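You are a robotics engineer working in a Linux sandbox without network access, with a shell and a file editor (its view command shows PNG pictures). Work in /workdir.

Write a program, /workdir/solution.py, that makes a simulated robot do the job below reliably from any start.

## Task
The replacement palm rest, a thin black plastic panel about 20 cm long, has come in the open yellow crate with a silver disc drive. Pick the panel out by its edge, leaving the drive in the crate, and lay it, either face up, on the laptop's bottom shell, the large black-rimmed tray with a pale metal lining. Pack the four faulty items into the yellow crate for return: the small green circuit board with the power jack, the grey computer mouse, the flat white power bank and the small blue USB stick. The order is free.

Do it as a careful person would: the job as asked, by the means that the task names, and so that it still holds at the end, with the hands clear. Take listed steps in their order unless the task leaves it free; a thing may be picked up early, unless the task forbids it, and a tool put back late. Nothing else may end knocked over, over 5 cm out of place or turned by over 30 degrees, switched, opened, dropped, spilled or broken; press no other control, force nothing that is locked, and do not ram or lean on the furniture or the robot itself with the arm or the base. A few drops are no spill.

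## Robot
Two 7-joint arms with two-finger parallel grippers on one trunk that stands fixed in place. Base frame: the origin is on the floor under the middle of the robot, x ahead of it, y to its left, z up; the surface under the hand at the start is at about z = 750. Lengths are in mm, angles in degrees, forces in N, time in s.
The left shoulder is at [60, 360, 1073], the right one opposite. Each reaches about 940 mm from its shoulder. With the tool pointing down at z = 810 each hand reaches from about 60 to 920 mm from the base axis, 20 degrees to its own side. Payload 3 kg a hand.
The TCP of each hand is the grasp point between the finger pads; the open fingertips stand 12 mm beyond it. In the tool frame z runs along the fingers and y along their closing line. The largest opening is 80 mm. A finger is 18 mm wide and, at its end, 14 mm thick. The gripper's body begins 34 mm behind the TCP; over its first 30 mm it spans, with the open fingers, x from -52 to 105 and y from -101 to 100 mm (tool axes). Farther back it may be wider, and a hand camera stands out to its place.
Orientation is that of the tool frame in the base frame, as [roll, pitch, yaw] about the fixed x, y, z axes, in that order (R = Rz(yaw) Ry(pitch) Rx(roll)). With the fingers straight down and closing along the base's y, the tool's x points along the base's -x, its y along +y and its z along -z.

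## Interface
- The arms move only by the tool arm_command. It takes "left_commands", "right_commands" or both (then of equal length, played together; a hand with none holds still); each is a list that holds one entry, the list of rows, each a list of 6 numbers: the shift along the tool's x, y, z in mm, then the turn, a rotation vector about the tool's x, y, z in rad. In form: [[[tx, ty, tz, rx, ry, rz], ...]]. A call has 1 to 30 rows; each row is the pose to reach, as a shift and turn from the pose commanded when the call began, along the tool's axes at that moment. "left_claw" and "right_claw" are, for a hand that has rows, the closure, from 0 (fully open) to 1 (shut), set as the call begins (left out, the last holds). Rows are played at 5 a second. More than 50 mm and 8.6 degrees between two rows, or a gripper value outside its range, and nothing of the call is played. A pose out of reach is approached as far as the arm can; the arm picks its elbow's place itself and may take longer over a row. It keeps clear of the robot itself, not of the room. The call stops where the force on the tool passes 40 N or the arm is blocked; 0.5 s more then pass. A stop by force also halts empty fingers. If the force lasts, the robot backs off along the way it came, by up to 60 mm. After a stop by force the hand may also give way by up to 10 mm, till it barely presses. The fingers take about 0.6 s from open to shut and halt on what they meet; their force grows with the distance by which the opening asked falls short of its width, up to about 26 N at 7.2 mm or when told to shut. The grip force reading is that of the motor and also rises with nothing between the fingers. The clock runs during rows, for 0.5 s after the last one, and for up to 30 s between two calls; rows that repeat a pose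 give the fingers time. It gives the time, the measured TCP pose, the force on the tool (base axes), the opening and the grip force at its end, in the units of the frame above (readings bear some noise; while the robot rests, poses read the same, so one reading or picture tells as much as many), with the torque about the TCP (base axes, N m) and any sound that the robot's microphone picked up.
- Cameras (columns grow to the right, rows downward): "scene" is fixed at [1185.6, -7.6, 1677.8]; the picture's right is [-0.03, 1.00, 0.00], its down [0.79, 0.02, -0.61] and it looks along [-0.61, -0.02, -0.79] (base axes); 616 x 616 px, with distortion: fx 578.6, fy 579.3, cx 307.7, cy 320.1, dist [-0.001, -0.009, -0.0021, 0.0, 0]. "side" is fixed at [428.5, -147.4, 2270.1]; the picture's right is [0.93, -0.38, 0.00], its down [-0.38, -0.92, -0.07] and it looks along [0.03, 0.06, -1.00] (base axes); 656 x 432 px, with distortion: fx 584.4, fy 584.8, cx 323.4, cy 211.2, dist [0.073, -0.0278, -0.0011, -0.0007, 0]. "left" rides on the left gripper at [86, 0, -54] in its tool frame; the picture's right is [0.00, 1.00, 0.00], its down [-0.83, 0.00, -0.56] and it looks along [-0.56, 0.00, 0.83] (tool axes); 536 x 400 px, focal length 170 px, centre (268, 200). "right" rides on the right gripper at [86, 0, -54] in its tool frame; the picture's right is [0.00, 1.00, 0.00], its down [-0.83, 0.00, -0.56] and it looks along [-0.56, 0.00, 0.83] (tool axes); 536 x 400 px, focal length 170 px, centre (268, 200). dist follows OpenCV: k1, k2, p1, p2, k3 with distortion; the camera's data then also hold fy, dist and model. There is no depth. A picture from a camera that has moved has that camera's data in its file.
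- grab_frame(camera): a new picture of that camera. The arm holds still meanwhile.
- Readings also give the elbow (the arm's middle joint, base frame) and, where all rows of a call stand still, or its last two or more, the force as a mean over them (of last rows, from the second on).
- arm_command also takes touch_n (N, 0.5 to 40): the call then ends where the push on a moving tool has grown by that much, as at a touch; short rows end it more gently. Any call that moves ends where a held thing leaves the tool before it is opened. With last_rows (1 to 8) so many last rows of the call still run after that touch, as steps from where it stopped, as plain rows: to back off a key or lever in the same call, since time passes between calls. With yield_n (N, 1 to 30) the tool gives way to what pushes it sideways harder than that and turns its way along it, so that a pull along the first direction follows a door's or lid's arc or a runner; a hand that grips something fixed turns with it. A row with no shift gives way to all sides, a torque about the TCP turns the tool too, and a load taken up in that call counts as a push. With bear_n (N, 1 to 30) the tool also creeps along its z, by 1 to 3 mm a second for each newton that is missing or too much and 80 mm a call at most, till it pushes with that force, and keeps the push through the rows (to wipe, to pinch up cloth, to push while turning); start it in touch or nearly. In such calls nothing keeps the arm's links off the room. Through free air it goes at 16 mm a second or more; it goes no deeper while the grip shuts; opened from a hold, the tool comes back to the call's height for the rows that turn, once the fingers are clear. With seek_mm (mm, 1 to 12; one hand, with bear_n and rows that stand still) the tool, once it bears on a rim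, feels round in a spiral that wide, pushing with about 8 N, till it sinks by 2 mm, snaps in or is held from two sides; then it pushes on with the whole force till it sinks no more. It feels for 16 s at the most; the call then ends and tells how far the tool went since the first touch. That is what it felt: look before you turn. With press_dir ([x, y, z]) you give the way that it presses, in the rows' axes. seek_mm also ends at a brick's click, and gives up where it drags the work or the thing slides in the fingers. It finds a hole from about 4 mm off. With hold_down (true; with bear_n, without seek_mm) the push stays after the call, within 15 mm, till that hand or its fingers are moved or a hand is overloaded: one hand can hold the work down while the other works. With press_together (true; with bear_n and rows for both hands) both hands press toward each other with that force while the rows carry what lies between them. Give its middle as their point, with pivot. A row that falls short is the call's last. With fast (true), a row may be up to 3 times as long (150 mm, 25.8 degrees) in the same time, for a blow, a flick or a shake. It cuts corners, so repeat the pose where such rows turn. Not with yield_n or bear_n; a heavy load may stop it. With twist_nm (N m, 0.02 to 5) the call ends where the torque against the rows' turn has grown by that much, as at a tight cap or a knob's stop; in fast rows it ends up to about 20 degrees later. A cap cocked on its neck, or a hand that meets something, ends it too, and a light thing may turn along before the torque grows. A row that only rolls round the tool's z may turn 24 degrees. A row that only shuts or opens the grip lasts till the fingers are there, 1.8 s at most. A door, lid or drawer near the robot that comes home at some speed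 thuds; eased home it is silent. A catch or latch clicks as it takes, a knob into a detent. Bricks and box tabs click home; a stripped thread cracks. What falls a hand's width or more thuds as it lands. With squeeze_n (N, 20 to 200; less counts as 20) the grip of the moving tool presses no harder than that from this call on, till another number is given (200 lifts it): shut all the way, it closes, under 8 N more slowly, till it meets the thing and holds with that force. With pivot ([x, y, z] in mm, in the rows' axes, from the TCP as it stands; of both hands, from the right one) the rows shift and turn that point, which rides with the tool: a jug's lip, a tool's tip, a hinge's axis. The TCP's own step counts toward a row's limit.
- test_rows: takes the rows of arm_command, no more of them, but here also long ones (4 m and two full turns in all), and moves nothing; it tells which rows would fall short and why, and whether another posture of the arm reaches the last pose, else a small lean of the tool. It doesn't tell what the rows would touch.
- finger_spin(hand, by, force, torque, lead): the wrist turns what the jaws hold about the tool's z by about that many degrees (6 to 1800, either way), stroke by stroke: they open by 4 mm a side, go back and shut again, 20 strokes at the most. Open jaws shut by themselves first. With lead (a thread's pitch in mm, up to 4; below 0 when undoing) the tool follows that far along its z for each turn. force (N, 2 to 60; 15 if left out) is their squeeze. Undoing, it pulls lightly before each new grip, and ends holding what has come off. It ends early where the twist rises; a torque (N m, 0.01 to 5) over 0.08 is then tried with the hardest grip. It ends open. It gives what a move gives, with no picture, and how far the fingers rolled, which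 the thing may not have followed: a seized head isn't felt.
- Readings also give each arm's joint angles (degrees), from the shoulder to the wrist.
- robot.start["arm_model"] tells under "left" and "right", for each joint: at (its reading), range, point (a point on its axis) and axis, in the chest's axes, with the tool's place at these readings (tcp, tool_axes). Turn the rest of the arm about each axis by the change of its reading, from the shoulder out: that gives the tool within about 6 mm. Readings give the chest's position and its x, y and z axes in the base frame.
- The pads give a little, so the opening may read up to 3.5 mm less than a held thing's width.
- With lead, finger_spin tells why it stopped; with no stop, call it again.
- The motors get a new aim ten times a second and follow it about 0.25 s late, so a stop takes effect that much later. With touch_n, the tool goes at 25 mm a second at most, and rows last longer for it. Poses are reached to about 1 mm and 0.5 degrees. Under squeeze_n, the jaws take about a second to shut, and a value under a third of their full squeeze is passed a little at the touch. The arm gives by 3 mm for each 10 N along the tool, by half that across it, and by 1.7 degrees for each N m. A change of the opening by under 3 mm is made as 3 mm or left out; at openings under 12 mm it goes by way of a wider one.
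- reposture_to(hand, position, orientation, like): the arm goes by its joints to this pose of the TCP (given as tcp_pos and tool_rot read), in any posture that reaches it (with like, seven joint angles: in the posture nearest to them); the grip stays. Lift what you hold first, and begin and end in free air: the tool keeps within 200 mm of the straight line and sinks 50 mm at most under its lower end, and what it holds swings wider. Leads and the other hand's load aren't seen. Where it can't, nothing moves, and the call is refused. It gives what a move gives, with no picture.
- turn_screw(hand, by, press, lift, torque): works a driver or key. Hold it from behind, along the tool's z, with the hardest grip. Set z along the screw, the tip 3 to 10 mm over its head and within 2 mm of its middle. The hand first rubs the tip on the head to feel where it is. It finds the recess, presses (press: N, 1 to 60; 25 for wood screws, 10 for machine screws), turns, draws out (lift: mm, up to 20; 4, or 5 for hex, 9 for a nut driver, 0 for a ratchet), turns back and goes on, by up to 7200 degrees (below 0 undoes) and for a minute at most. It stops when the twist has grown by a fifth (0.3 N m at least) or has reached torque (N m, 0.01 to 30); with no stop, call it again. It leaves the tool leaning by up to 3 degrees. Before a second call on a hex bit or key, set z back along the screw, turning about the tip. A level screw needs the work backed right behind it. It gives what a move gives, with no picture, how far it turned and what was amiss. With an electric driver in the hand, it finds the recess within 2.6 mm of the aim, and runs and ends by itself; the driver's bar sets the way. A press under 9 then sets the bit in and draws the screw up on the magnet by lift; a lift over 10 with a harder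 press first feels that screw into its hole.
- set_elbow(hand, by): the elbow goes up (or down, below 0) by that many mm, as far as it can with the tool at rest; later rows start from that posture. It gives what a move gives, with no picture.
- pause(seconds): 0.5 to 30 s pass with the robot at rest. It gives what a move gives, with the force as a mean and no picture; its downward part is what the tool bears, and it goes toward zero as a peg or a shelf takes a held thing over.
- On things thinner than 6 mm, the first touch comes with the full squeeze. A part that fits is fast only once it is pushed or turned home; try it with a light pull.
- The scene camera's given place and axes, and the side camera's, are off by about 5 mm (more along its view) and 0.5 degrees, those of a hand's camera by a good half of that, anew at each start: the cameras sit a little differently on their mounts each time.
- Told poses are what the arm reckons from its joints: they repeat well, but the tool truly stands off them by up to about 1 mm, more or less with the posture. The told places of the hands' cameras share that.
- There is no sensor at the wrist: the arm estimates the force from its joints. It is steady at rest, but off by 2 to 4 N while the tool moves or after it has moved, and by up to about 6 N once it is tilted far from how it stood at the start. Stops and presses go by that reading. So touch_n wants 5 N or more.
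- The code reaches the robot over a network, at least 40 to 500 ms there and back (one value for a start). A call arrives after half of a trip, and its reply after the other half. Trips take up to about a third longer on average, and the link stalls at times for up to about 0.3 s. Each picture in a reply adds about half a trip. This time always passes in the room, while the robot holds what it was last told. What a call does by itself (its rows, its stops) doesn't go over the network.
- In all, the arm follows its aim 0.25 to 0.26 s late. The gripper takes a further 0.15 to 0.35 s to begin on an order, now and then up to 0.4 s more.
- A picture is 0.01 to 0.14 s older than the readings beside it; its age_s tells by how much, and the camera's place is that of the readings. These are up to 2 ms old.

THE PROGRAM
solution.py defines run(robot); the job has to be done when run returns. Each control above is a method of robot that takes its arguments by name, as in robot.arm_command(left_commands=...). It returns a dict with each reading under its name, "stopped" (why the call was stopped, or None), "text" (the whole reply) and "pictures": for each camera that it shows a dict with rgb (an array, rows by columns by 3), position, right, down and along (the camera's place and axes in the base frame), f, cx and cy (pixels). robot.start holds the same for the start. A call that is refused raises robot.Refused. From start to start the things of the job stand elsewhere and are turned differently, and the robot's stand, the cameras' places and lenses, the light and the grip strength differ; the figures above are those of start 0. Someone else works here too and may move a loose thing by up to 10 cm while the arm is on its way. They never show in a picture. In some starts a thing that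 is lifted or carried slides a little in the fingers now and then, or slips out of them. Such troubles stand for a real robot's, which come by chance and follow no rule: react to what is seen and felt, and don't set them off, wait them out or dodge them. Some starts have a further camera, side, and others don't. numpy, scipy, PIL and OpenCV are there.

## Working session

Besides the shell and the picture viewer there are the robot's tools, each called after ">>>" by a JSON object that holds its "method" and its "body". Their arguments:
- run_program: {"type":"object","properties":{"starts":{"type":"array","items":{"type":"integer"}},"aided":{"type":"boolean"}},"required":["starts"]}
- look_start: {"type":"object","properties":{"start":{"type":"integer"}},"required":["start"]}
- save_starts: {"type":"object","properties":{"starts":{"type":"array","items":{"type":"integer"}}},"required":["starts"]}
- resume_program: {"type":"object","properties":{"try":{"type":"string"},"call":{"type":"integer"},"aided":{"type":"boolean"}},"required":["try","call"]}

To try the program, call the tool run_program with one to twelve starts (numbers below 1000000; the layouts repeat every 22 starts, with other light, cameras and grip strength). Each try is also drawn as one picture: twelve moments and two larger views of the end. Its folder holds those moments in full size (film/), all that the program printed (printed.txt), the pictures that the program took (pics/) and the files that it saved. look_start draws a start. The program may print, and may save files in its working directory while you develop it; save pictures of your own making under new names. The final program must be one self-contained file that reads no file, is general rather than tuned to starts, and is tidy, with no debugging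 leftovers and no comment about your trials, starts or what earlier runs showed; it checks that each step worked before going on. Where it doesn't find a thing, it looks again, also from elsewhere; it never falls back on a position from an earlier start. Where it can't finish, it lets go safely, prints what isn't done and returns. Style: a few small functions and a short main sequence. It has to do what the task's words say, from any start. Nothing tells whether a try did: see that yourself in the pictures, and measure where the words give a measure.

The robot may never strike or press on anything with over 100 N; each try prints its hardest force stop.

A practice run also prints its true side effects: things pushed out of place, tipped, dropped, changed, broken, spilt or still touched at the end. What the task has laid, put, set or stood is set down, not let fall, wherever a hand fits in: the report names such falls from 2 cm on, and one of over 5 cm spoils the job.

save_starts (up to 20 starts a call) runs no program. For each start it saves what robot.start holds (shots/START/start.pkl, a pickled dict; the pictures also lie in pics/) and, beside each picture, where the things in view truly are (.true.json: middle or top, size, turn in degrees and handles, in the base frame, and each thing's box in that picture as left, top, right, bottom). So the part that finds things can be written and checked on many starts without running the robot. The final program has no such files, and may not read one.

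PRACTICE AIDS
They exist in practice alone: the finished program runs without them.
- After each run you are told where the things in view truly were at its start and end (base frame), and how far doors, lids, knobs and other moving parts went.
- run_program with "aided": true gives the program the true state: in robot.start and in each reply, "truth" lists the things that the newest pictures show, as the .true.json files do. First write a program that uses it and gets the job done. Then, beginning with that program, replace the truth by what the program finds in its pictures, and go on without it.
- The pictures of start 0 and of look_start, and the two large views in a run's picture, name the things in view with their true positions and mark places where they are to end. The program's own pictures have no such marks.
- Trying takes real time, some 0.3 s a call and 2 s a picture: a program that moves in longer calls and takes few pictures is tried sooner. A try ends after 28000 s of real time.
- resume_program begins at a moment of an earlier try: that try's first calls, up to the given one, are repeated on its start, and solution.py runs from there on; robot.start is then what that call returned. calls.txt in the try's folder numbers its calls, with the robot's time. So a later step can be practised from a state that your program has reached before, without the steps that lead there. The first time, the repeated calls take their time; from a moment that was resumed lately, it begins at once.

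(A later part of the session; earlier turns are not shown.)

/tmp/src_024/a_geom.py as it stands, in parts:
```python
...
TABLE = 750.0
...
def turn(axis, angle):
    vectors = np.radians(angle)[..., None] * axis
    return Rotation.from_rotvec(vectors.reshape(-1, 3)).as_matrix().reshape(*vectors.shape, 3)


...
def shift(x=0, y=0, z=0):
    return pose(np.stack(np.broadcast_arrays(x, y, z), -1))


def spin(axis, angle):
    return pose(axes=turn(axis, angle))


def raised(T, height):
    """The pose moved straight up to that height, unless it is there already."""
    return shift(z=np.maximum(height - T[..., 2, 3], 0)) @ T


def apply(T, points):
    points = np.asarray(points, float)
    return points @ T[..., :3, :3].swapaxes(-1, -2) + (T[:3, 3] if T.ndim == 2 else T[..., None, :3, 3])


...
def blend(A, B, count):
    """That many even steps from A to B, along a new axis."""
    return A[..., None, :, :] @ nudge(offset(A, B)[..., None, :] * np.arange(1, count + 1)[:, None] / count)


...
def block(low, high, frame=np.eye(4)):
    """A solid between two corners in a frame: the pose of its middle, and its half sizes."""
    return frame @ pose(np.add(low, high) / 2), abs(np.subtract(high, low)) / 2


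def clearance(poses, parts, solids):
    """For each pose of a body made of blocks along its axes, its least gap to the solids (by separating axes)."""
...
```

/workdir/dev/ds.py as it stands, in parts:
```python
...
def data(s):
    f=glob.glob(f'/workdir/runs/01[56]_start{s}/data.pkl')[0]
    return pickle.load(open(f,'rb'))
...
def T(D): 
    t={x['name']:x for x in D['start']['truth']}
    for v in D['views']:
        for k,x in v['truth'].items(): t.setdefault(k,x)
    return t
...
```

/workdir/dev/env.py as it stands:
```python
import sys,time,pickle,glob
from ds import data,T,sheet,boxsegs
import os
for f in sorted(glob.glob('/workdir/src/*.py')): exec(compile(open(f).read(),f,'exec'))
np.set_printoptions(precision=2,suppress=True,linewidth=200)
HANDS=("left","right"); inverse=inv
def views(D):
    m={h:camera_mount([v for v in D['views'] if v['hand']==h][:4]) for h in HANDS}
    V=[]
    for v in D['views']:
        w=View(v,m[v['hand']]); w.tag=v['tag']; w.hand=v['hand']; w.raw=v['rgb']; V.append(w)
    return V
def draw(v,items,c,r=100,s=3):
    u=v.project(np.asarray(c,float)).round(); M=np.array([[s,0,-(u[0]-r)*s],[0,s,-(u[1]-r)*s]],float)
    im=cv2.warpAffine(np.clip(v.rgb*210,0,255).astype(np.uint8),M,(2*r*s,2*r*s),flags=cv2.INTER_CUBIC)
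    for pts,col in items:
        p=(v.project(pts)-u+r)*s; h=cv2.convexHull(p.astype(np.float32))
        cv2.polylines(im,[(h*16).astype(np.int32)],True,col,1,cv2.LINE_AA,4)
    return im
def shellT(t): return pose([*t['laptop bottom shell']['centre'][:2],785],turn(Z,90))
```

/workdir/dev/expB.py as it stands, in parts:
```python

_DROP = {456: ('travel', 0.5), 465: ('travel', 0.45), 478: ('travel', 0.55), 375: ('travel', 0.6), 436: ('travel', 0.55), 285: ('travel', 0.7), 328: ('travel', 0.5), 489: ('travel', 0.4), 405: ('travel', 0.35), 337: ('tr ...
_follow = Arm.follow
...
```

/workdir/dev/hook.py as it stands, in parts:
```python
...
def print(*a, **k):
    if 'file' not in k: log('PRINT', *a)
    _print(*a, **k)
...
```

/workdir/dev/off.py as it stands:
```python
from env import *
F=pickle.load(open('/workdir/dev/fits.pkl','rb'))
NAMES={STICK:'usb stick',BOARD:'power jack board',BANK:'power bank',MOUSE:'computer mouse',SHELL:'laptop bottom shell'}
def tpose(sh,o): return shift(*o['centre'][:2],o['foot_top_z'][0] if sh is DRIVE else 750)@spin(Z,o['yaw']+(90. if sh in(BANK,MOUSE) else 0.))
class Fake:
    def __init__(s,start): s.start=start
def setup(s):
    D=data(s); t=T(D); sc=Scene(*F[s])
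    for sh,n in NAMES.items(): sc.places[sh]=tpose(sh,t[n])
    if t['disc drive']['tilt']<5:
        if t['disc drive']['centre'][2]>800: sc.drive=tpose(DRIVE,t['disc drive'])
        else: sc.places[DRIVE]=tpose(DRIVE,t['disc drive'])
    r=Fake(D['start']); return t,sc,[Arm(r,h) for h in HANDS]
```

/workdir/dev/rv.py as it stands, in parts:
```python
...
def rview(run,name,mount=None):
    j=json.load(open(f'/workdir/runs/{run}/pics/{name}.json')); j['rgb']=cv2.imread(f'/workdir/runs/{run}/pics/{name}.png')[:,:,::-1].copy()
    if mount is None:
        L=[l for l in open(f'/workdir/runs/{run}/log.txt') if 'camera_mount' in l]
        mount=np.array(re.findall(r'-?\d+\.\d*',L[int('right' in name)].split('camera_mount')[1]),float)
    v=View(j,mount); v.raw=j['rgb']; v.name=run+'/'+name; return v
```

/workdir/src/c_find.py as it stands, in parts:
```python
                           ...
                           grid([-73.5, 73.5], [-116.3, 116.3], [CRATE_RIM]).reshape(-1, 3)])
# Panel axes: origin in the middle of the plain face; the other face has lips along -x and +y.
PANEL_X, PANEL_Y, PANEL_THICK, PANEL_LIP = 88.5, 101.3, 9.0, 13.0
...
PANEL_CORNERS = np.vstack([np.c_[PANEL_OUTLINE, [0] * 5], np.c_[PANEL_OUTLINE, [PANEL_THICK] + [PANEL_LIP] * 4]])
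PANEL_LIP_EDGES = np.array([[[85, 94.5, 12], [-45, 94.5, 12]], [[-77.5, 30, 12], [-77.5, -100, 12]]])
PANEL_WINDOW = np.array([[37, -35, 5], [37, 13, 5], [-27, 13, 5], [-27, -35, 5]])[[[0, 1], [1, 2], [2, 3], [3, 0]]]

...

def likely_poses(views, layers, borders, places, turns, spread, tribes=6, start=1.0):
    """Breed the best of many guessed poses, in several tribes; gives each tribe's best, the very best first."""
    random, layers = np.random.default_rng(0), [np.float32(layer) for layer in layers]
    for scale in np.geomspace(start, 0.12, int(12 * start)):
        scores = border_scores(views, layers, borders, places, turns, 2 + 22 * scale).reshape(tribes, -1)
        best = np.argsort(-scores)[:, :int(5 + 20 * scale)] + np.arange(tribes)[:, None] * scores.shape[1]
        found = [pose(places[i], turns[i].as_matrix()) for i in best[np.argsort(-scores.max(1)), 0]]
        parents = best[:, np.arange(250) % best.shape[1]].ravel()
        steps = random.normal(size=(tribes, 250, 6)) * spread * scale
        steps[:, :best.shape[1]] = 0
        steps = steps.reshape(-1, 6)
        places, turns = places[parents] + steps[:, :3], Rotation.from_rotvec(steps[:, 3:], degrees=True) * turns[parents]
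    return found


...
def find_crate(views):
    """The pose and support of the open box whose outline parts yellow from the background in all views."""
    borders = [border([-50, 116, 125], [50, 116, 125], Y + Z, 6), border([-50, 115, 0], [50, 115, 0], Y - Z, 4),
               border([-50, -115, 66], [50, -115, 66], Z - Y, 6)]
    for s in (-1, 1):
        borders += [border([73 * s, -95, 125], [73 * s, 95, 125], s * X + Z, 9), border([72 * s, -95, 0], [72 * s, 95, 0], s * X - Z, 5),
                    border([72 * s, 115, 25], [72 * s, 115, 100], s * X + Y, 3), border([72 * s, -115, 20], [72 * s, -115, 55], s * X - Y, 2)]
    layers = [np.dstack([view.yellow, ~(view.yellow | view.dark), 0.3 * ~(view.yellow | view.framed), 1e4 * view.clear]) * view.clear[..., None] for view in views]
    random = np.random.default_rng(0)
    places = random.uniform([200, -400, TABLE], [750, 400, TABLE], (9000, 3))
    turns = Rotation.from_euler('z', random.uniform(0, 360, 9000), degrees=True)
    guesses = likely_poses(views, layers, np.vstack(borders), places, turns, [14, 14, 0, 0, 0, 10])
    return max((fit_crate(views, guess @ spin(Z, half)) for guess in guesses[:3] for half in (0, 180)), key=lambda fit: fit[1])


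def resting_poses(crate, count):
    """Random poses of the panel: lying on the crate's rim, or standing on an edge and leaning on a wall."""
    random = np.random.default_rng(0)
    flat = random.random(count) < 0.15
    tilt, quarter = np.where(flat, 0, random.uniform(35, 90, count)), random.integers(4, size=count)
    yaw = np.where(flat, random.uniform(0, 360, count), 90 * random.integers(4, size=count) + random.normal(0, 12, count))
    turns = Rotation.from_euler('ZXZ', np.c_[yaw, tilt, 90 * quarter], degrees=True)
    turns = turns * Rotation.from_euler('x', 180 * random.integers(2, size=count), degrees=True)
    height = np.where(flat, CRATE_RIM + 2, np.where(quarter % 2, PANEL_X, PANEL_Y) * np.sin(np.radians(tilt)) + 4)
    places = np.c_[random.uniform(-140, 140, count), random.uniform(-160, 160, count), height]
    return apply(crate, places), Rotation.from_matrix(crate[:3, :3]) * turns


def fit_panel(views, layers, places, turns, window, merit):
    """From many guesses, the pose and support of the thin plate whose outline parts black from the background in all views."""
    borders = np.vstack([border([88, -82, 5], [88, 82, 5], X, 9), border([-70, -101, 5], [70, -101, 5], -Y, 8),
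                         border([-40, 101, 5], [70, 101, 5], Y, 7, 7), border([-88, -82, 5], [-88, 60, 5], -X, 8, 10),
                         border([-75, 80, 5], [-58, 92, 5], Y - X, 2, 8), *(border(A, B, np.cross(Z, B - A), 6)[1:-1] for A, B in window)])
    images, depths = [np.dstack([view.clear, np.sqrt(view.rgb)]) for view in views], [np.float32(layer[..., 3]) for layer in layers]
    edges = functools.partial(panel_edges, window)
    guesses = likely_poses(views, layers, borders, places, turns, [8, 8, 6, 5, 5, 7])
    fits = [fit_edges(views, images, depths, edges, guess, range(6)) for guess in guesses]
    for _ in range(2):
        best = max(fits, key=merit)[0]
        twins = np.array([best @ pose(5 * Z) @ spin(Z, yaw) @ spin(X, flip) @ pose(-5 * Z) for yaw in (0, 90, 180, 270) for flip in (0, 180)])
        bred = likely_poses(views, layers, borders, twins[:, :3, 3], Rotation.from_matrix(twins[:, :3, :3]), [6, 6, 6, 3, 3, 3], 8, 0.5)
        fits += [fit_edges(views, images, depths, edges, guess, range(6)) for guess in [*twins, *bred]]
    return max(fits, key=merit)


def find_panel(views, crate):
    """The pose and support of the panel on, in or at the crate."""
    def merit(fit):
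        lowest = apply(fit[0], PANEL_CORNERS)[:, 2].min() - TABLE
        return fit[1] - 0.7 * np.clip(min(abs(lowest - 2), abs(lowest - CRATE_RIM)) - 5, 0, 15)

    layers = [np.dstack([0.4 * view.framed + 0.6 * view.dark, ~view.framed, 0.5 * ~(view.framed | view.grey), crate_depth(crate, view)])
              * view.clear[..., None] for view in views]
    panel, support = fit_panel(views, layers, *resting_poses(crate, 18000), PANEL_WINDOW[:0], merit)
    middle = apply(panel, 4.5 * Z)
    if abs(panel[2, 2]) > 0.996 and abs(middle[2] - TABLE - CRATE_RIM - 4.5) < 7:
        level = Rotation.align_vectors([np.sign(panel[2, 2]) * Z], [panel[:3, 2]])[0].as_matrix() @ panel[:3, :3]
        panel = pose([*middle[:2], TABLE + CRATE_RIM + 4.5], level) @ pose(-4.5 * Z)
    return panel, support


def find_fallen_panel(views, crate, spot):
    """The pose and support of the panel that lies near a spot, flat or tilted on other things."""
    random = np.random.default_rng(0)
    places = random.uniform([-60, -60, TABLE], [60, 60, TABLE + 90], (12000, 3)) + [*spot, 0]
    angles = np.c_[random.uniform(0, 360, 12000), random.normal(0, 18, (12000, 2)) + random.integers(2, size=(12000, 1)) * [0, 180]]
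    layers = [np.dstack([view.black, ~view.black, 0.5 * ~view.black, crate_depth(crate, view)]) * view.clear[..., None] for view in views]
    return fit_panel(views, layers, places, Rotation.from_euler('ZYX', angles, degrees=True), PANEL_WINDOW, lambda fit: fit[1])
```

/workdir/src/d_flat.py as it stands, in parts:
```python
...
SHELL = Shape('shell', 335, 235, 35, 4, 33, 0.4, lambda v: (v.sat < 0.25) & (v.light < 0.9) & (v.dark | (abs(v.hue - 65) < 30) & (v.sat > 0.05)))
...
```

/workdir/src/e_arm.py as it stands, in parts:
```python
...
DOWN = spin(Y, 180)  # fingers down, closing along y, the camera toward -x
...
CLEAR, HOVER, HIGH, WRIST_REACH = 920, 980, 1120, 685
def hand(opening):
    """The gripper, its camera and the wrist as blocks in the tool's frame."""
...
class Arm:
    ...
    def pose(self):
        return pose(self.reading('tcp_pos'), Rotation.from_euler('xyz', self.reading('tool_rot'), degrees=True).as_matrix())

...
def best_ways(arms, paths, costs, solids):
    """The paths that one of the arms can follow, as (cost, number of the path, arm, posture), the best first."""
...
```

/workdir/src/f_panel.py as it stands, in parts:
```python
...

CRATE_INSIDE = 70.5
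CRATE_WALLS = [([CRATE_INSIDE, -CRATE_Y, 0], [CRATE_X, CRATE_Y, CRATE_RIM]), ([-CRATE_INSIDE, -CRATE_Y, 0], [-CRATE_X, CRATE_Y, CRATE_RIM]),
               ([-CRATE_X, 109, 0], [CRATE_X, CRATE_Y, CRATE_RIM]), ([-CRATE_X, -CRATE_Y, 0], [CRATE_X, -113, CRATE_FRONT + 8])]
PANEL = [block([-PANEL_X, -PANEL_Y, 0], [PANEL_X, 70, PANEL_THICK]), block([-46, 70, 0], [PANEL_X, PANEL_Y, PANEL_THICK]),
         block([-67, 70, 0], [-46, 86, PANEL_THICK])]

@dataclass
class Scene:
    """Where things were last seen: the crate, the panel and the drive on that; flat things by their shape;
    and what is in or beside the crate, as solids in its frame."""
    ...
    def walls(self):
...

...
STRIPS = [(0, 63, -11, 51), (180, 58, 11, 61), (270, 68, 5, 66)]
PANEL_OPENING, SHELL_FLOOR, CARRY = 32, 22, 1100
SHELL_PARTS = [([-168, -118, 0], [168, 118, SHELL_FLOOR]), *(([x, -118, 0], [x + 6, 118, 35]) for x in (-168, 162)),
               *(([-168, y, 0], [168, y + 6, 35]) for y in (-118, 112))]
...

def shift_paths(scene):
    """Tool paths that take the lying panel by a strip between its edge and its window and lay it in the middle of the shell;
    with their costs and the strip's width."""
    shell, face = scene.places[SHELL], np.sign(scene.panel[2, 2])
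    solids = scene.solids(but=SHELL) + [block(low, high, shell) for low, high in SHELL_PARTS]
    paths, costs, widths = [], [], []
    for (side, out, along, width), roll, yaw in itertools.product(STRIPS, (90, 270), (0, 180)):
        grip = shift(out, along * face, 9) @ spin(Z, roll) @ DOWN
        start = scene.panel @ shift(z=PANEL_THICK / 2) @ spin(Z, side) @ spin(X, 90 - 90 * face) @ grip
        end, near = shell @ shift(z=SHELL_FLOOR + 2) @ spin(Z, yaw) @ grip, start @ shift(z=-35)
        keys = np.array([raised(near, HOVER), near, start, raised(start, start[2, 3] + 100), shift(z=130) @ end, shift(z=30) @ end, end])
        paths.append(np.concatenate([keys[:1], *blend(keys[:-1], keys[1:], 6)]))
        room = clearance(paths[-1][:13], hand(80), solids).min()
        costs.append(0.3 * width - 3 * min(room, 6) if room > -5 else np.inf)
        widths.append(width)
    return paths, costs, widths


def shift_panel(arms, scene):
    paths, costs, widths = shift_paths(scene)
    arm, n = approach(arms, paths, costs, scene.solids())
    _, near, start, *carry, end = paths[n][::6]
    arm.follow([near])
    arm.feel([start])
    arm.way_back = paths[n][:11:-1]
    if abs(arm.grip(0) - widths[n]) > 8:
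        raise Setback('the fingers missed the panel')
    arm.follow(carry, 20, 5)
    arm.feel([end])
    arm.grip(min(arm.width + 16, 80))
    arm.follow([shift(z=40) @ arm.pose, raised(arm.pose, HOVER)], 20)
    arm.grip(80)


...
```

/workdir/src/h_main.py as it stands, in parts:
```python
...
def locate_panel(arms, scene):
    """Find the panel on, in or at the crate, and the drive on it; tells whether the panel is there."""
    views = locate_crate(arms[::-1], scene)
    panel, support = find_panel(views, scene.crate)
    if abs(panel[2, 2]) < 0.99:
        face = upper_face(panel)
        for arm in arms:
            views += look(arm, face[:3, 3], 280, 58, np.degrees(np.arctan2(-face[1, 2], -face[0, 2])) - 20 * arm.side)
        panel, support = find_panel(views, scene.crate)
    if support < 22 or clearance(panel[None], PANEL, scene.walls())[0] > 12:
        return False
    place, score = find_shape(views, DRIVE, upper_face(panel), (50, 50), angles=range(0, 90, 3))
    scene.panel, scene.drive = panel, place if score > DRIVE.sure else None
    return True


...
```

View /workdir/v/a.png

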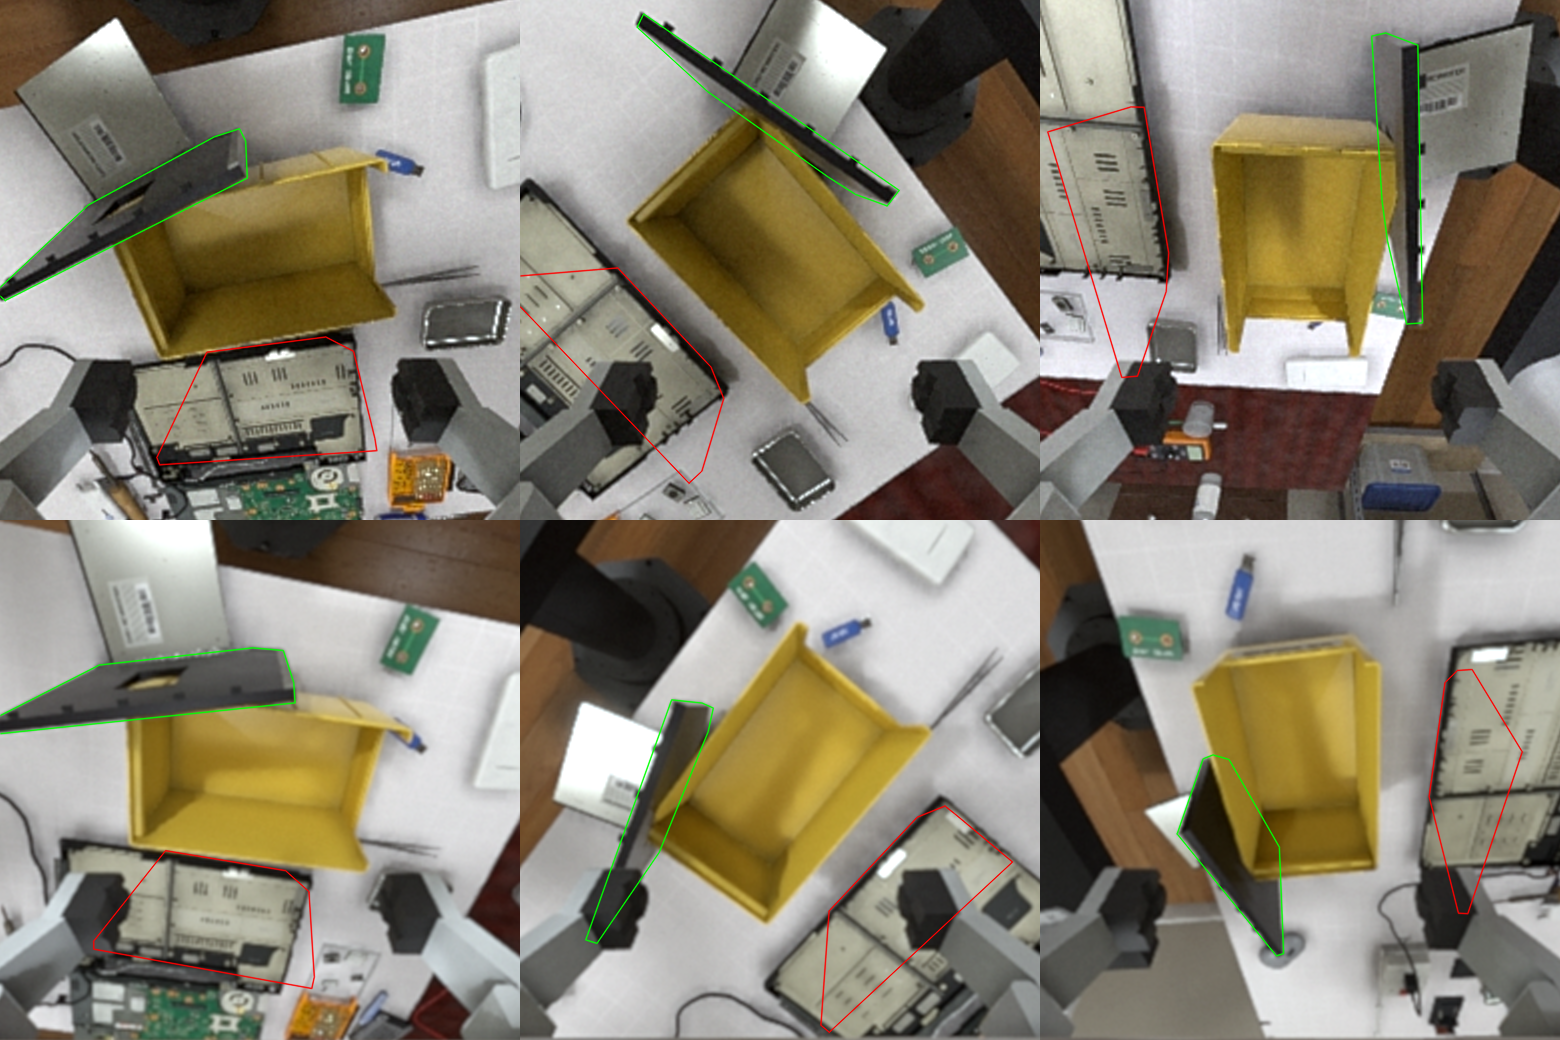

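View /workdir/v/b.png

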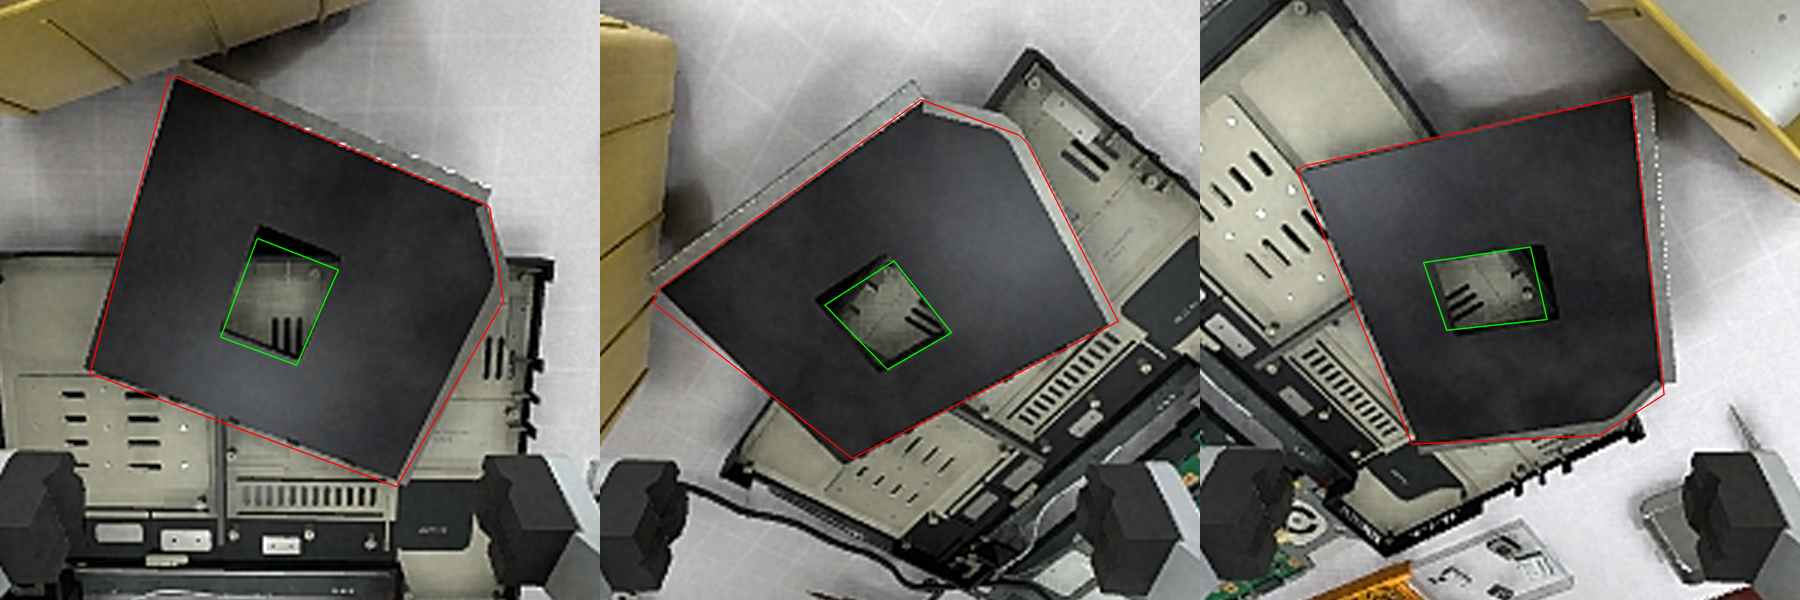

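```bash
cd /workdir; python3 - <<'E'
p='src/f_panel.py'; s=open(p).read()
a=s.index('CRATE_INSIDE = 70.5'); b=s.index('\n@dataclass\nclass Scene')
blk=s[a:b]; s=s[:a]+s[b+1:]
a=s.index('def shift_paths'); b=s.index('def shift_panel')
s=s[:a]+'''def shift_paths(scene):
    """Tool paths that take the lying panel by a strip between its edge and its window and lay it in the middle of the shell;
    with their costs and the strip's width."""
    shell, face = scene.places[SHELL], np.sign(scene.panel[2, 2])
    solids = scene.solids(but=SHELL) + [block(low, high, shell) for low, high in SHELL_PARTS]
    paths, costs, widths = [], [], []
    for (side, out, along, width), roll, pitch, yaw in itertools.product(STRIPS, (90, 270), (-15, 0, 15, 30, 42), (0, 180)):
        grip = shift(out, along * face, 7 * abs(np.sin(np.radians(pitch))) - 3) @ spin(Z, roll) @ DOWN @ spin(Y, pitch) @ shift(z=-12)
        start = scene.panel @ shift(z=PANEL_THICK / 2) @ spin(Z, side) @ spin(X, 90 - 90 * face) @ grip
        end, near = shell @ shift(z=SHELL_FLOOR + 2) @ spin(Z, yaw) @ grip, pose(35 * face * scene.panel[:3, 2]) @ start
        keys = np.array([raised(near, HOVER), near, start, shift(z=100) @ start, shift(z=130) @ end, shift(z=30) @ end, end])
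        paths.append(np.concatenate([keys[:1], *blend(keys[:-1], keys[1:], 6)]))
        room = clearance(paths[-1][:-6], hand(80), solids).min()
        costs.append(0.3 * width + 0.15 * abs(pitch) - 3 * min(room, 6) if room > -5 else np.inf)
        widths.append(width)
    return paths, costs, widths


'''+s[b:]
open(p,'w').write(s)
p='src/c_find.py'; s=open(p).read()
w=blk.index('PANEL = [')
s=s.replace("# Panel axes: origin",blk[:w]+"# Panel axes: origin")
s=s.replace("PANEL_LIP_EDGES =",blk[w:].rstrip('\n')+"\nPANEL_LIP_EDGES =",1)
s=s.replace('''def resting_poses(crate, count):
    """Random poses of the panel: lying on the crate's rim, or standing on an edge and leaning on a wall."""
    random = np.random.default_rng(0)
    flat = random.random(count) < 0.15
''','''def gap_to_crate(crate, panels):
    return abs(clearance(panels, PANEL, [block(low, high, crate) for low, high in CRATE_WALLS]))


def resting_poses(crate, count=60000):
    """Random poses of the panel: lying on the crate's rim, or standing on an edge and leaning on a wall."""
    random = np.random.default_rng(SEED[0])
    flat = random.random(count) < 0.05
''')
s=s.replace('''    return apply(crate, places), Rotation.from_matrix(crate[:3, :3]) * turns
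''','''    poses = crate @ pose(places, turns.as_matrix())
    return poses[np.sort(np.argsort(gap_to_crate(crate, poses))[:count // 4])]
''')
s=s.replace("def fit_panel(views, layers, places, turns, window, merit):","def fit_panel(views, layers, poses, window, merit):")
s=s.replace("likely_poses(views, layers, borders, places, turns, [8, 8, 6, 5, 5, 7])","likely_poses(views, layers, borders, poses, [8, 8, 6, 5, 5, 7])")
s=s.replace("likely_poses(views, layers, borders, twins[:, :3, 3], Rotation.from_matrix(twins[:, :3, :3]), [6","likely_poses(views, layers, borders, twins, [6")
s=s.replace("for guess in [*twins, *bred]]","for guess in [*twins, *bred, *best @ shift([-8, 8, 0, 0], [0, 0, -8, 8])]]")
s=s.replace("*resting_poses(crate, 18000), PANEL","resting_poses(crate), PANEL")
s=s.replace("- 5, 0, 15)\n","- 5, 0, 15) - np.clip(gap_to_crate(crate, fit[0][None])[0] - 8, 0, 15)\n")
s=s.replace("def likely_poses(views, layers, borders, places, turns, spread, tribes=6, start=1.0):","def likely_poses(views, layers, borders, poses, spread, tribes=6, start=1.0):")
s=s.replace("""    for scale in np.geomspace(start""","""    places, turns = poses[:, :3, 3], Rotation.from_matrix(poses[:, :3, :3])
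    for scale in np.geomspace(start""")
s=s.replace('''    places = random.uniform([200, -400, TABLE], [750, 400, TABLE], (9000, 3))
    turns = Rotation.from_euler('z', random.uniform(0, 360, 9000), degrees=True)
    guesses = likely_poses(views, layers, np.vstack(borders), places, turns, [14''','''    poses = pose(random.uniform([200, -400, TABLE], [750, 400, TABLE], (9000, 3)), turn(Z, random.uniform(0, 360, 9000)))
    guesses = likely_poses(views, layers, np.vstack(borders), poses, [14''')
s=s.replace("fit_panel(views, layers, places, Rotation.from_euler('ZYX', angles, degrees=True), PANEL_WINDOW","fit_panel(views, layers, pose(places, Rotation.from_euler('ZYX', angles, degrees=True).as_matrix()), PANEL_WINDOW")
s+="SEED=[0]\n"
open(p,'w').write(s)
p='src/h_main.py'; s=open(p).read()
s=s.replace("clearance(panel[None], PANEL, scene.walls())[0] > 12","gap_to_crate(scene.crate, panel[None])[0] > 12")
open(p,'w').write(s)
E
sed -n 1,25p src/c_find.py; sed -n 1,8p src/f_panel.py; cd dev; cat > t20.py <<'E'
from rv import *
import env,off
sets={'54a':([rview('025_start54',n) for n in ('025_right','028_right','031_right','036_left','040_left','043_left')],[468,-41,839]),
'54b':([rview('025_start54',n) for n in ('100_right','103_right','105_right','110_left','114_left','116_left')],[468,-41,839])}
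for s in (54,45,59,60,63,55,56,44,48):
    D=data(s); sets[s]=([v for v in views(D) if v.tag in('c1','c2','c3')],T(D)['palm rest']['centre'])
for k,(V,c) in list(sets.items())[int(sys.argv[1])::2]:
    cr,_=find_crate(V); o=[]; t0=time.time()
    for seed in range(6):
        env.SEED[0]=seed; P,sup=find_panel(V,cr); o.append('%.0f/%.0f'%(norm(apply(P,6.5*Z)-c),sup))
    print(k,o,'%.1f'%((time.time()-t0)/6),flush=True)
if sys.argv[1]=='1':
    V=[rview('025_start48',n) for n in ('070_left','073_left','075_left')]
    P,sup=find_fallen_panel(V,cr@shift(500),(637,1)); print(apply(P,6.5*Z),sup,'632 10 791')
E
python3 t20.py 0 > /tmp/a.txt & python3 t20.py 1 > /tmp/b.txt; wait; cat /tmp/a.txt /tmp/b.txt
```

```text
# ---------------------------------------------------------------- finding the crate and the panel

# Crate axes: x across, y toward the back wall, origin under its middle on the bench.
CRATE_X, CRATE_Y, CRATE_RIM, CRATE_FRONT, CRATE_FLOOR = 75.0, 117.5, 125.0, 66.0, 4.0
CRATE_CORNERS = np.vstack([grid([-71.5, 71.5], [-115, 115], [0]).reshape(-1, 3),
                           grid([-73.5, 73.5], [-116.3, 116.3], [CRATE_RIM]).reshape(-1, 3)])
CRATE_INSIDE = 70.5
CRATE_WALLS = [([CRATE_INSIDE, -CRATE_Y, 0], [CRATE_X, CRATE_Y, CRATE_RIM]), ([-CRATE_INSIDE, -CRATE_Y, 0], [-CRATE_X, CRATE_Y, CRATE_RIM]),
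               ([-CRATE_X, 109, 0], [CRATE_X, CRATE_Y, CRATE_RIM]), ([-CRATE_X, -CRATE_Y, 0], [CRATE_X, -113, CRATE_FRONT + 8])]
# Panel axes: origin in the middle of the plain face; the other face has lips along -x and +y.
PANEL_X, PANEL_Y, PANEL_THICK, PANEL_LIP = 88.5, 101.3, 9.0, 13.0
PANEL_OUTLINE = np.array([[PANEL_X, -PANEL_Y], [PANEL_X, PANEL_Y], [-46, PANEL_Y], [-PANEL_X, 70], [-PANEL_X, -PANEL_Y]])
PANEL_CORNERS = np.vstack([np.c_[PANEL_OUTLINE, [0] * 5], np.c_[PANEL_OUTLINE, [PANEL_THICK] + [PANEL_LIP] * 4]])
PANEL = [block([-PANEL_X, -PANEL_Y, 0], [PANEL_X, 70, PANEL_THICK]), block([-46, 70, 0], [PANEL_X, PANEL_Y, PANEL_THICK]),
         block([-67, 70, 0], [-46, 86, PANEL_THICK])]
PANEL_LIP_EDGES = np.array([[[85, 94.5, 12], [-45, 94.5, 12]], [[-77.5, 30, 12], [-77.5, -100, 12]]])
PANEL_WINDOW = np.array([[37, -35, 5], [37, 13, 5], [-27, 13, 5], [-27, -35, 5]])[[[0, 1], [1, 2], [2, 3], [3, 0]]]


def border(start, end, outward, count, width=0):
    """Points along an edge, each with the way out of the body and the width of a strip of other colour inside it."""
    return np.c_[np.linspace(start, end, count), np.tile([*unit(np.array(outward, float)), width], (count, 1))]



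# ---------------------------------------------------------------- what is known of the bench

@dataclass
class Scene:
    """Where things were last seen: the crate, the panel and the drive on that; flat things by their shape;
    and what is in or beside the crate, as solids in its frame."""
    crate: np.ndarray = None
54a ['5/20', '10/15', '4/20', '11/15', '11/15', '4/20'] 2.5
54 ['4/20', '4/20', '4/20', '3/18', '3/19', '11/15'] 2.6
59 ['4/28', '4/28', '4/28', '4/28', '4/28', '4/28'] 2.6
63 ['1/35', '1/35', '1/35', '1/35', '1/35', '1/35'] 3.0
56 ['3/39', '3/39', '3/39', '3/38', '3/39', '3/39'] 3.6
48 ['1/62', '1/62', '1/62', '1/62', '1/62', '1/62'] 3.1
54b ['4/21', '4/21', '4/21', '4/21', '4/21', '4/21'] 2.5
45 ['1/45', '1/45', '1/45', '1/45', '1/45', '1/45'] 2.7
60 ['4/32', '4/32', '4/32', '4/32', '4/32', '4/32'] 2.6
55 ['2/53', '2/53', '2/53', '2/53', '2/53', '2/53'] 3.2
44 ['1/63', '1/63', '1/63', '1/63', '1/63', '1/63'] 3.5
[633.22  10.14 790.22] 77.83435702809136 632 10 791
```

```bash
cd /workdir; sed -i '/^SEED=\[0\]/d; s/default_rng(SEED\[0\])/default_rng(0)/' src/c_find.py; cd dev; cat > t21.py <<'E'
from off import *
rng=np.random.default_rng(1)
t,sc,arms=setup(54)
for yaw in (0,90,180,270):
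  for flip in (0,180):
    sc.panel=shift(713,47,829)@spin(Y,31.)@spin(Z,float(yaw))@spin(X,float(flip))@shift(z=-4.5)
    t0=time.time(); paths,costs,w=shift_paths(sc); W=best_ways(arms,paths,costs,sc.solids()); print(yaw,flip,np.isfinite(costs).sum(),[(round(float(c)),int(n),a.name) for c,n,a,q in W[:3]],round(time.time()-t0,1))
for s in (54,44,51):
  t,sc,arms=setup(s); o=[]
  for k in range(8):
    p=sc.places[SHELL][:3,3]+[rng.uniform(-110,0),rng.uniform(-150,150),40]
    sc.panel=pose(p)@spin(Y,rng.uniform(-8,8))@spin(Z,rng.uniform(0,360))@spin(X,180.*(k%2))@shift(z=-4.5)
    paths,costs,w=shift_paths(sc); W=best_ways(arms,paths,costs,sc.solids()); o.append(W and round(float(W[0][0])))
  print(s,o)
E
python3 t21.py
```

```text
0 0 40 [(27, 57, 'right'), (34, 59, 'right')] 0.5
0 180 40 [(16, 50, 'left'), (17, 44, 'left'), (39, 46, 'left')] 0.5
90 0 40 [(16, 10, 'left'), (27, 4, 'left'), (27, 37, 'right')] 0.4
90 180 60 [(10, 10, 'left'), (22, 4, 'left'), (34, 6, 'left')] 0.3
180 0 56 [(15, 50, 'left'), (27, 44, 'left'), (38, 46, 'left')] 0.5
180 180 56 [(27, 57, 'right'), (33, 59, 'right')] 0.5
270 0 60 [(13, 30, 'left'), (23, 17, 'right'), (25, 24, 'left')] 0.5
270 180 40 [(21, 30, 'left'), (23, 17, 'right'), (29, 19, 'right')] 0.5
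54 [11, 14, 10, 35, 15, 20, 28, 28]
44 [10, 9, 11, 10, 23, 13, 10, 29]
51 [4, 4, 4, 4, 1, 1, 0, 9]
```

```bash
cd /workdir; python3 - <<'E'
p='dev/expB.py'; s=open(p).read()
s=s.replace("_DROP = {","_DROP = {469: ('travel', 0.5), ")
open(p,'w').write(s)
E
./mk src/*.py dev/hook.py dev/expB.py; python3 -c "import solution" && rm -f log.txt; echo ok
```

```text
ok
```

>>> {"method": "run_program", "body": {"starts": [54,57], "aided": true}}

```text
start 54: the program ran to its end; ended at 781 s after 356 calls; force stops 0; side effects: none; picture: runs/026_start54/film.png
truly, at the start (base frame, mm): palm rest middle [468.0, -41.0, 839.0], turned -164.0 degrees; laptop bottom shell middle [831.0, -17.0, 775.0], turned 90.0 degrees; power bank middle [478.0, 343.0, 758.0], turned 97.0 degrees; parts bin middle [548.0, 52.0, 812.0], turned -178.0 degrees; power jack board middle [403.0, 183.0, 757.0], turned 170.0 degrees; computer mouse middle [469.0, -404.0, 769.0], turned -47.0 degrees; usb stick middle [503.0, 220.0, 754.0], turned 63.0 degrees; tweezers leg middle [652.0, 253.0, 754.0], turned to -0.0 degrees (shut 0.0, open 6.0); tweezers middle [658.0, 256.0, 754.0], turned 90.0 degrees; disc drive tray middle [397.0, -92.0, 755.0], slid to 0.0 (shut 0.0, open 95.0); disc drive middle [398.0, -80.0, 756.0], turned -162.0 degrees; small plastic cup middle [700.0, 480.0, 772.0], turned 90.0 degrees; steel parts dish middle [730.0, 300.0, 759.0], turned 86.0 degrees; foam swab middle [718.0, 534.0, 753.0], turned 1.0 degrees
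truly, at the end (base frame, mm): palm rest middle [801.0, -55.0, 785.0], turned 178.0 degrees; laptop bottom shell middle [832.0, -18.0, 775.0], turned 90.0 degrees; power bank middle [478.0, 343.0, 758.0], turned 97.0 degrees; parts bin middle [553.0, 52.0, 812.0], turned -176.0 degrees; power jack board middle [403.0, 183.0, 757.0], turned 170.0 degrees; computer mouse middle [469.0, -404.0, 769.0], turned -47.0 degrees; usb stick middle [503.0, 220.0, 754.0], turned 63.0 degrees; disc drive middle [398.0, -80.0, 756.0], turned -162.0 degrees; tweezers middle [658.0, 256.0, 754.0], turned 90.0 degrees; tweezers leg middle [652.0, 253.0, 754.0], turned to -0.0 degrees (shut 0.0, open 6.0); disc drive tray middle [397.0, -92.0, 755.0], slid to 0.0 (shut 0.0, open 95.0); steel parts dish middle [730.0, 300.0, 759.0], turned 86.0 degrees; laptop display middle [846.0, -31.0, 758.0], turned 90.0 degrees; laptop speaker middle [883.0, 224.0, 756.0], turned 105.0 degrees
truly, parts that move: tweezers leg turns from 0 (shut) to 6 (open) degrees: -0 at the start, -0 to -0 on the way, -0 at the end; disc drive tray slides from 0 (shut) to 95 (open) mm: 0 at the start, 0 to 0 on the way, 0 at the end; bit case lid turns from 0 (shut) to 180 (open) degrees: 180 at the start, 180 to 180 on the way, 180 at the end; fan rotor turns from 0 (shut) to 360 (open) degrees: 0 at the start, 0 to 0 on the way, 0 at the end; bench socket switch turns from -14 (shut) to 14 (open) degrees: -14 at the start, -14 to -14 on the way, -14 at the end; board holder jaw slides from 0 (shut) to 60 (open) mm: -0 at the start, -0 to -0 on the way, -0 at the end; multimeter dial turns from 0 (shut) to 120 (open) degrees: 0 at the start, 0 to 0 on the way, 0 at the end; disc drive eject button slides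 from 0 (shut) to 2 (open) mm: -0 at the start, -0 to -0 on the way, -0 at the end
Setback: the panel is not to be seen
Setback: the panel is not to be seen
Setback: the panel is not to be seen
Setback: dropped on purpose
Setback: the panel is not to be seen
laid True
The drive is not seen lying in the crate; it is left where it is.
sim 781 s, real 994 s

start 57: the program ran to its end; ended at 134 s after 67 calls; force stops 0; side effects: none; picture: runs/026_start57/film.png
truly, at the start (base frame, mm): palm rest middle [360.0, -50.0, 881.0], turned -180.0 degrees; laptop bottom shell middle [731.0, -17.0, 775.0], turned 90.0 degrees; power bank middle [442.0, 369.0, 758.0], turned 77.0 degrees; parts bin middle [380.0, -6.0, 812.0], turned 118.0 degrees; power jack board middle [305.0, 261.0, 757.0], turned -90.0 degrees; computer mouse middle [413.0, -518.0, 769.0], turned -95.0 degrees; usb stick middle [484.0, 212.0, 754.0], turned 171.0 degrees; disc drive eject button middle [377.0, -123.0, 890.0], slid to -0.0 (shut 0.0, open 2.0); disc drive tray middle [352.0, -69.0, 889.0], slid to 0.0 (shut 0.0, open 95.0); disc drive middle [356.0, -58.0, 890.0], turned -173.0 degrees; tweezers leg middle [552.0, 253.0, 754.0], turned to -0.0 degrees (shut 0.0, open 6.0); tweezers middle [558.0, 256.0, 754.0], turned 90.0 degrees; steel parts dish middle [630.0, 300.0, 759.0], turned 86.0 degrees; small plastic cup middle [600.0, 480.0, 772.0], turned 90.0 degrees; modem card middle [778.0, 265.0, 754.0], turned 78.0 degrees; laptop speaker middle [783.0, 224.0, 756.0], turned 105.0 degrees
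truly, at the end (base frame, mm): palm rest middle [749.0, 23.0, 785.0], turned -92.0 degrees; laptop bottom shell middle [731.0, -17.0, 775.0], turned 90.0 degrees; power bank middle [442.0, 369.0, 758.0], turned 77.0 degrees; parts bin middle [375.0, 3.0, 812.0], turned 118.0 degrees; power jack board middle [305.0, 261.0, 757.0], turned -90.0 degrees; computer mouse middle [413.0, -518.0, 769.0], turned -95.0 degrees; usb stick middle [484.0, 212.0, 754.0], turned 171.0 degrees; disc drive middle [361.0, 0.0, 760.0], turned -152.0 degrees; disc drive tray middle [362.0, -12.0, 759.0], slid to 0.0 (shut 0.0, open 95.0); tweezers middle [558.0, 256.0, 754.0], turned 90.0 degrees; tweezers leg middle [552.0, 253.0, 754.0], turned to -0.0 degrees (shut 0.0, open 6.0); laptop display middle [746.0, -31.0, 758.0], turned 90.0 degrees; steel parts dish middle [630.0, 300.0, 759.0], turned 86.0 degrees
truly, parts that move: disc drive eject button slides from 0 (shut) to 2 (open) mm: -0 at the start, -0 to -0 on the way, -0 at the end; disc drive tray slides from 0 (shut) to 95 (open) mm: 0 at the start, 0 to 0 on the way, 0 at the end; tweezers leg turns from 0 (shut) to 6 (open) degrees: -0 at the start, -0 to -0 on the way, -0 at the end; bit case lid turns from 0 (shut) to 180 (open) degrees: 180 at the start, 180 to 180 on the way, 180 at the end; bench socket switch turns from -14 (shut) to 14 (open) degrees: -14 at the start, -14 to -14 on the way, -14 at the end; fan rotor turns from 0 (shut) to 360 (open) degrees: 0 at the start, 0 to 0 on the way, 0 at the end
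laid True
sim 134 s, real 186 s
```

```bash
cd /workdir; dev/lg 026_start54 | grep -v -e ' arm ' -e ' rep ' -e 'best_ways (25' | awk '!/find_flat_panel/ || !/, 0\.[012][0-9]?,/' | cut -c1-170 | sed -n '9,70p'
```

```text
 30.5 46 #18 find_shape ('drive', ([ 397.3, -80.7, 750. , -162.3]), 0.73, ([398, -80, 756], -162, 0), 'pic', 6)
 63.9 99 #34 find_crate (([ 545.9, 52.8, 750. , 0. , 0. , -178.7]), (35.6), ([548, 52, 812], -178, 0))
 63.9 102 #34 find_panel (([470.5, -40.3, 835.4, 176.7, -84. , 19.5]), (20.3), ([468, -41, 839], -164, 84))
 82.7 128 #40 find_panel (([468.9, -40.5, 837.2, -0.5, -84.9, 16.6]), (30.3), ([468, -41, 839], -164, 84))
 155.0 203 #73 PRINT Setback: the panel is not to be seen
 189.2 240 #91 find_crate (([ 546.1, 52.8, 750. , 0. , 0. , -178.7]), (36.1), ([548, 52, 812], -178, 0))
 189.2 243 #91 find_panel (([469.9, -40.7, 834.8, 176.4, -83.4, 19.9]), (20.5), ([468, -41, 839], -164, 84))
 207.1 262 #97 find_panel (([468.9, -40.4, 836.9, -0.4, -84.7, 16.4]), (28.7), ([468, -41, 839], -164, 84))
 285.8 358 #132 PRINT Setback: the panel is not to be seen
 318.6 397 #150 find_crate (([ 545.8, 52.6, 750. , 0. , 0. , -178.6]), (36.9), ([548, 52, 812], -178, 0))
 318.6 400 #150 find_panel (([470.5, -40.5, 835.5, 176.6, -83.9, 19.6]), (20.3), ([468, -41, 839], -164, 84))
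 337.3 426 #156 find_panel (([468.8, -40.4, 837.1, 0.6, -84.8, 15.5]), (29.9), ([468, -41, 839], -164, 84))
 415.5 505 #190 PRINT Setback: the panel is not to be seen
 448.4 544 #208 find_crate (([ 546.3, 52.7, 750. , 0. , 0. , -178.6]), (36.1), ([548, 52, 812], -178, 0))
 448.4 546 #208 find_panel (([456.6, -45.7, 836.5, -4.4, -76. , 20.1]), (14.7), ([468, -41, 839], -164, 84))
 466.9 570 #214 find_panel (([468.8, -40.7, 837. , -0.6, -84.7, 16.6]), (28.6), ([468, -41, 839], -164, 84))
 466.9 570 #214 find_shape ('drive', ([456.4, -6.9, 835.2, 105.3]), 0.03, ([398, -80, 756], -162, 0), 'pic', 65)
 466.9 571 #214 best_ways (392, 34, ((1.7), 0.3, 'left', False))
 491.5 596 #221 INHAND palm rest [-0.5 -2.5 75.7] tilt 84
 495.4 604 #222 truth moved parts bin [548, 52, 812] -> [553, 52, 812] -176.0 0
 495.4 604 #222 take_panel (([77.5, 0. ]), ([-1., 0.]))
 495.4 604 #222 best_ways (48, 6, ((13.4), 3.5, 'left', False))
 498.9 613 #224 DROPPING ('travel', 0.5) ([658, -34, 1030], -66, 110)
 501.6 617 #225 truth moved palm rest [658, -34, 1030] -> [685, -51, 843] 161.0 43
 503.5 619 #226 DROPPED ([685, -51, 843], 161, 43) ([398, -80, 756], -162, 0)
 503.5 619 #226 PRINT Setback: dropped on purpose
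 514.6 631 #230 find_flat_panel (([688., -64., 750., 66.]), 0.43, ([685, -51, 843], 161, 43), 'pic', 66)
 551.7 680 #255 find_crate (([ 552.3, 52.5, 750. , 0. , 0. , -176. ]), (36.3), ([553, 52, 812], -176, 0))
 551.7 683 #255 find_panel (([713.3, -40.8, 890.3, 5. , -0.8, -19.7]), (21.8), ([685, -51, 843], 161, 43))
 642.2 801 #292 PRINT Setback: the panel is not to be seen
 687.0 866 #319 find_crate (([ 552.1, 52.2, 750. , 0. , 0. , -176. ]), (35.9), ([553, 52, 812], -176, 0))
 687.0 868 #319 find_panel (([ 684.5, -64.6, 831.6, -46. , 3.5, -112.5]), (23.9), ([685, -51, 843], 161, 43))
 710.7 897 #327 find_panel (([682.7, -50.2, 843.5, 4.8, 44. , -19.1]), (36.5), ([685, -51, 843], 161, 43))
 710.7 897 #327 find_shape ('drive', ([694.7, -89.5, 819.7, 66.8]), 0.07, ([398, -80, 756], -162, 0), 'pic', 96)
 710.7 898 #327 best_ways (76, 56, ((21.5), 19.8, 'right', False))
 730.4 922 #333 INHAND palm rest [-72.8 3.6 67.1] tilt 44
 735.1 936 #334 take_panel (([-77.5, 60. ]), ([1. , 0.2]))
 735.1 937 #334 best_ways (48, 6, ((26.4), 10.9, 'right', True))
 736.9 940 #335 REFUSED reposture_to it found no way there; nothing moved
 736.9 941 #335 REFUSED reposture_to it found no way there; nothing moved
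 742.8 954 #336 INHAND palm rest [-72.4 1.1 68.1] tilt 150
 744.7 957 #337 truth moved palm rest [831, -55, 1059] -> [832, -54, 864] 180.0 150
 747.4 961 #338 truth moved palm rest [832, -54, 864] -> [833, -54, 819] 180.0 152
 749.9 965 #339 truth moved palm rest [833, -54, 819] -> [825, -54, 802] 179.0 166
 754.2 972 #340 truth moved palm rest [825, -54, 802] -> [793, -53, 797] 174.0 170
 755.9 974 #341 truth moved palm rest [793, -53, 797] -> [801, -55, 785] 178.0 178
 759.4 977 #343 find_flat_panel (([805., -49., 779., 90.]), 0.68, ([801, -55, 785], 178, 178), 'pic', 97)
 759.4 977 #343 PRINT laid True
 778.4 991 #352 find_crate (([ 551.9, 52.8, 750. , 0. , 0. , -176. ]), (41.4), ([553, 52, 812], -176, 0))
 781.0 994 #354 find_shape ('drive', ([ 588. , 137.5, 754. , -177. ]), 0.04, ([398, -80, 756], -162, 0), 'pic', 101)
 781.0 994 #354 find_shape ('drive', ([ 583.2, 162.3, 770. , -180. ]), 0.06, ([398, -80, 756], -162, 0), 'pic', 101)
 781.0 994 #354 find_shape ('drive', ([578.9, 162.1, 790. , -91. ]), 0.08, ([398, -80, 756], -162, 0), 'pic', 101)
 781.0 994 #354 see_packed ('drive', False)
 781.0 994 #354 PRINT The drive is not seen lying in the crate; it is left where it is.
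```

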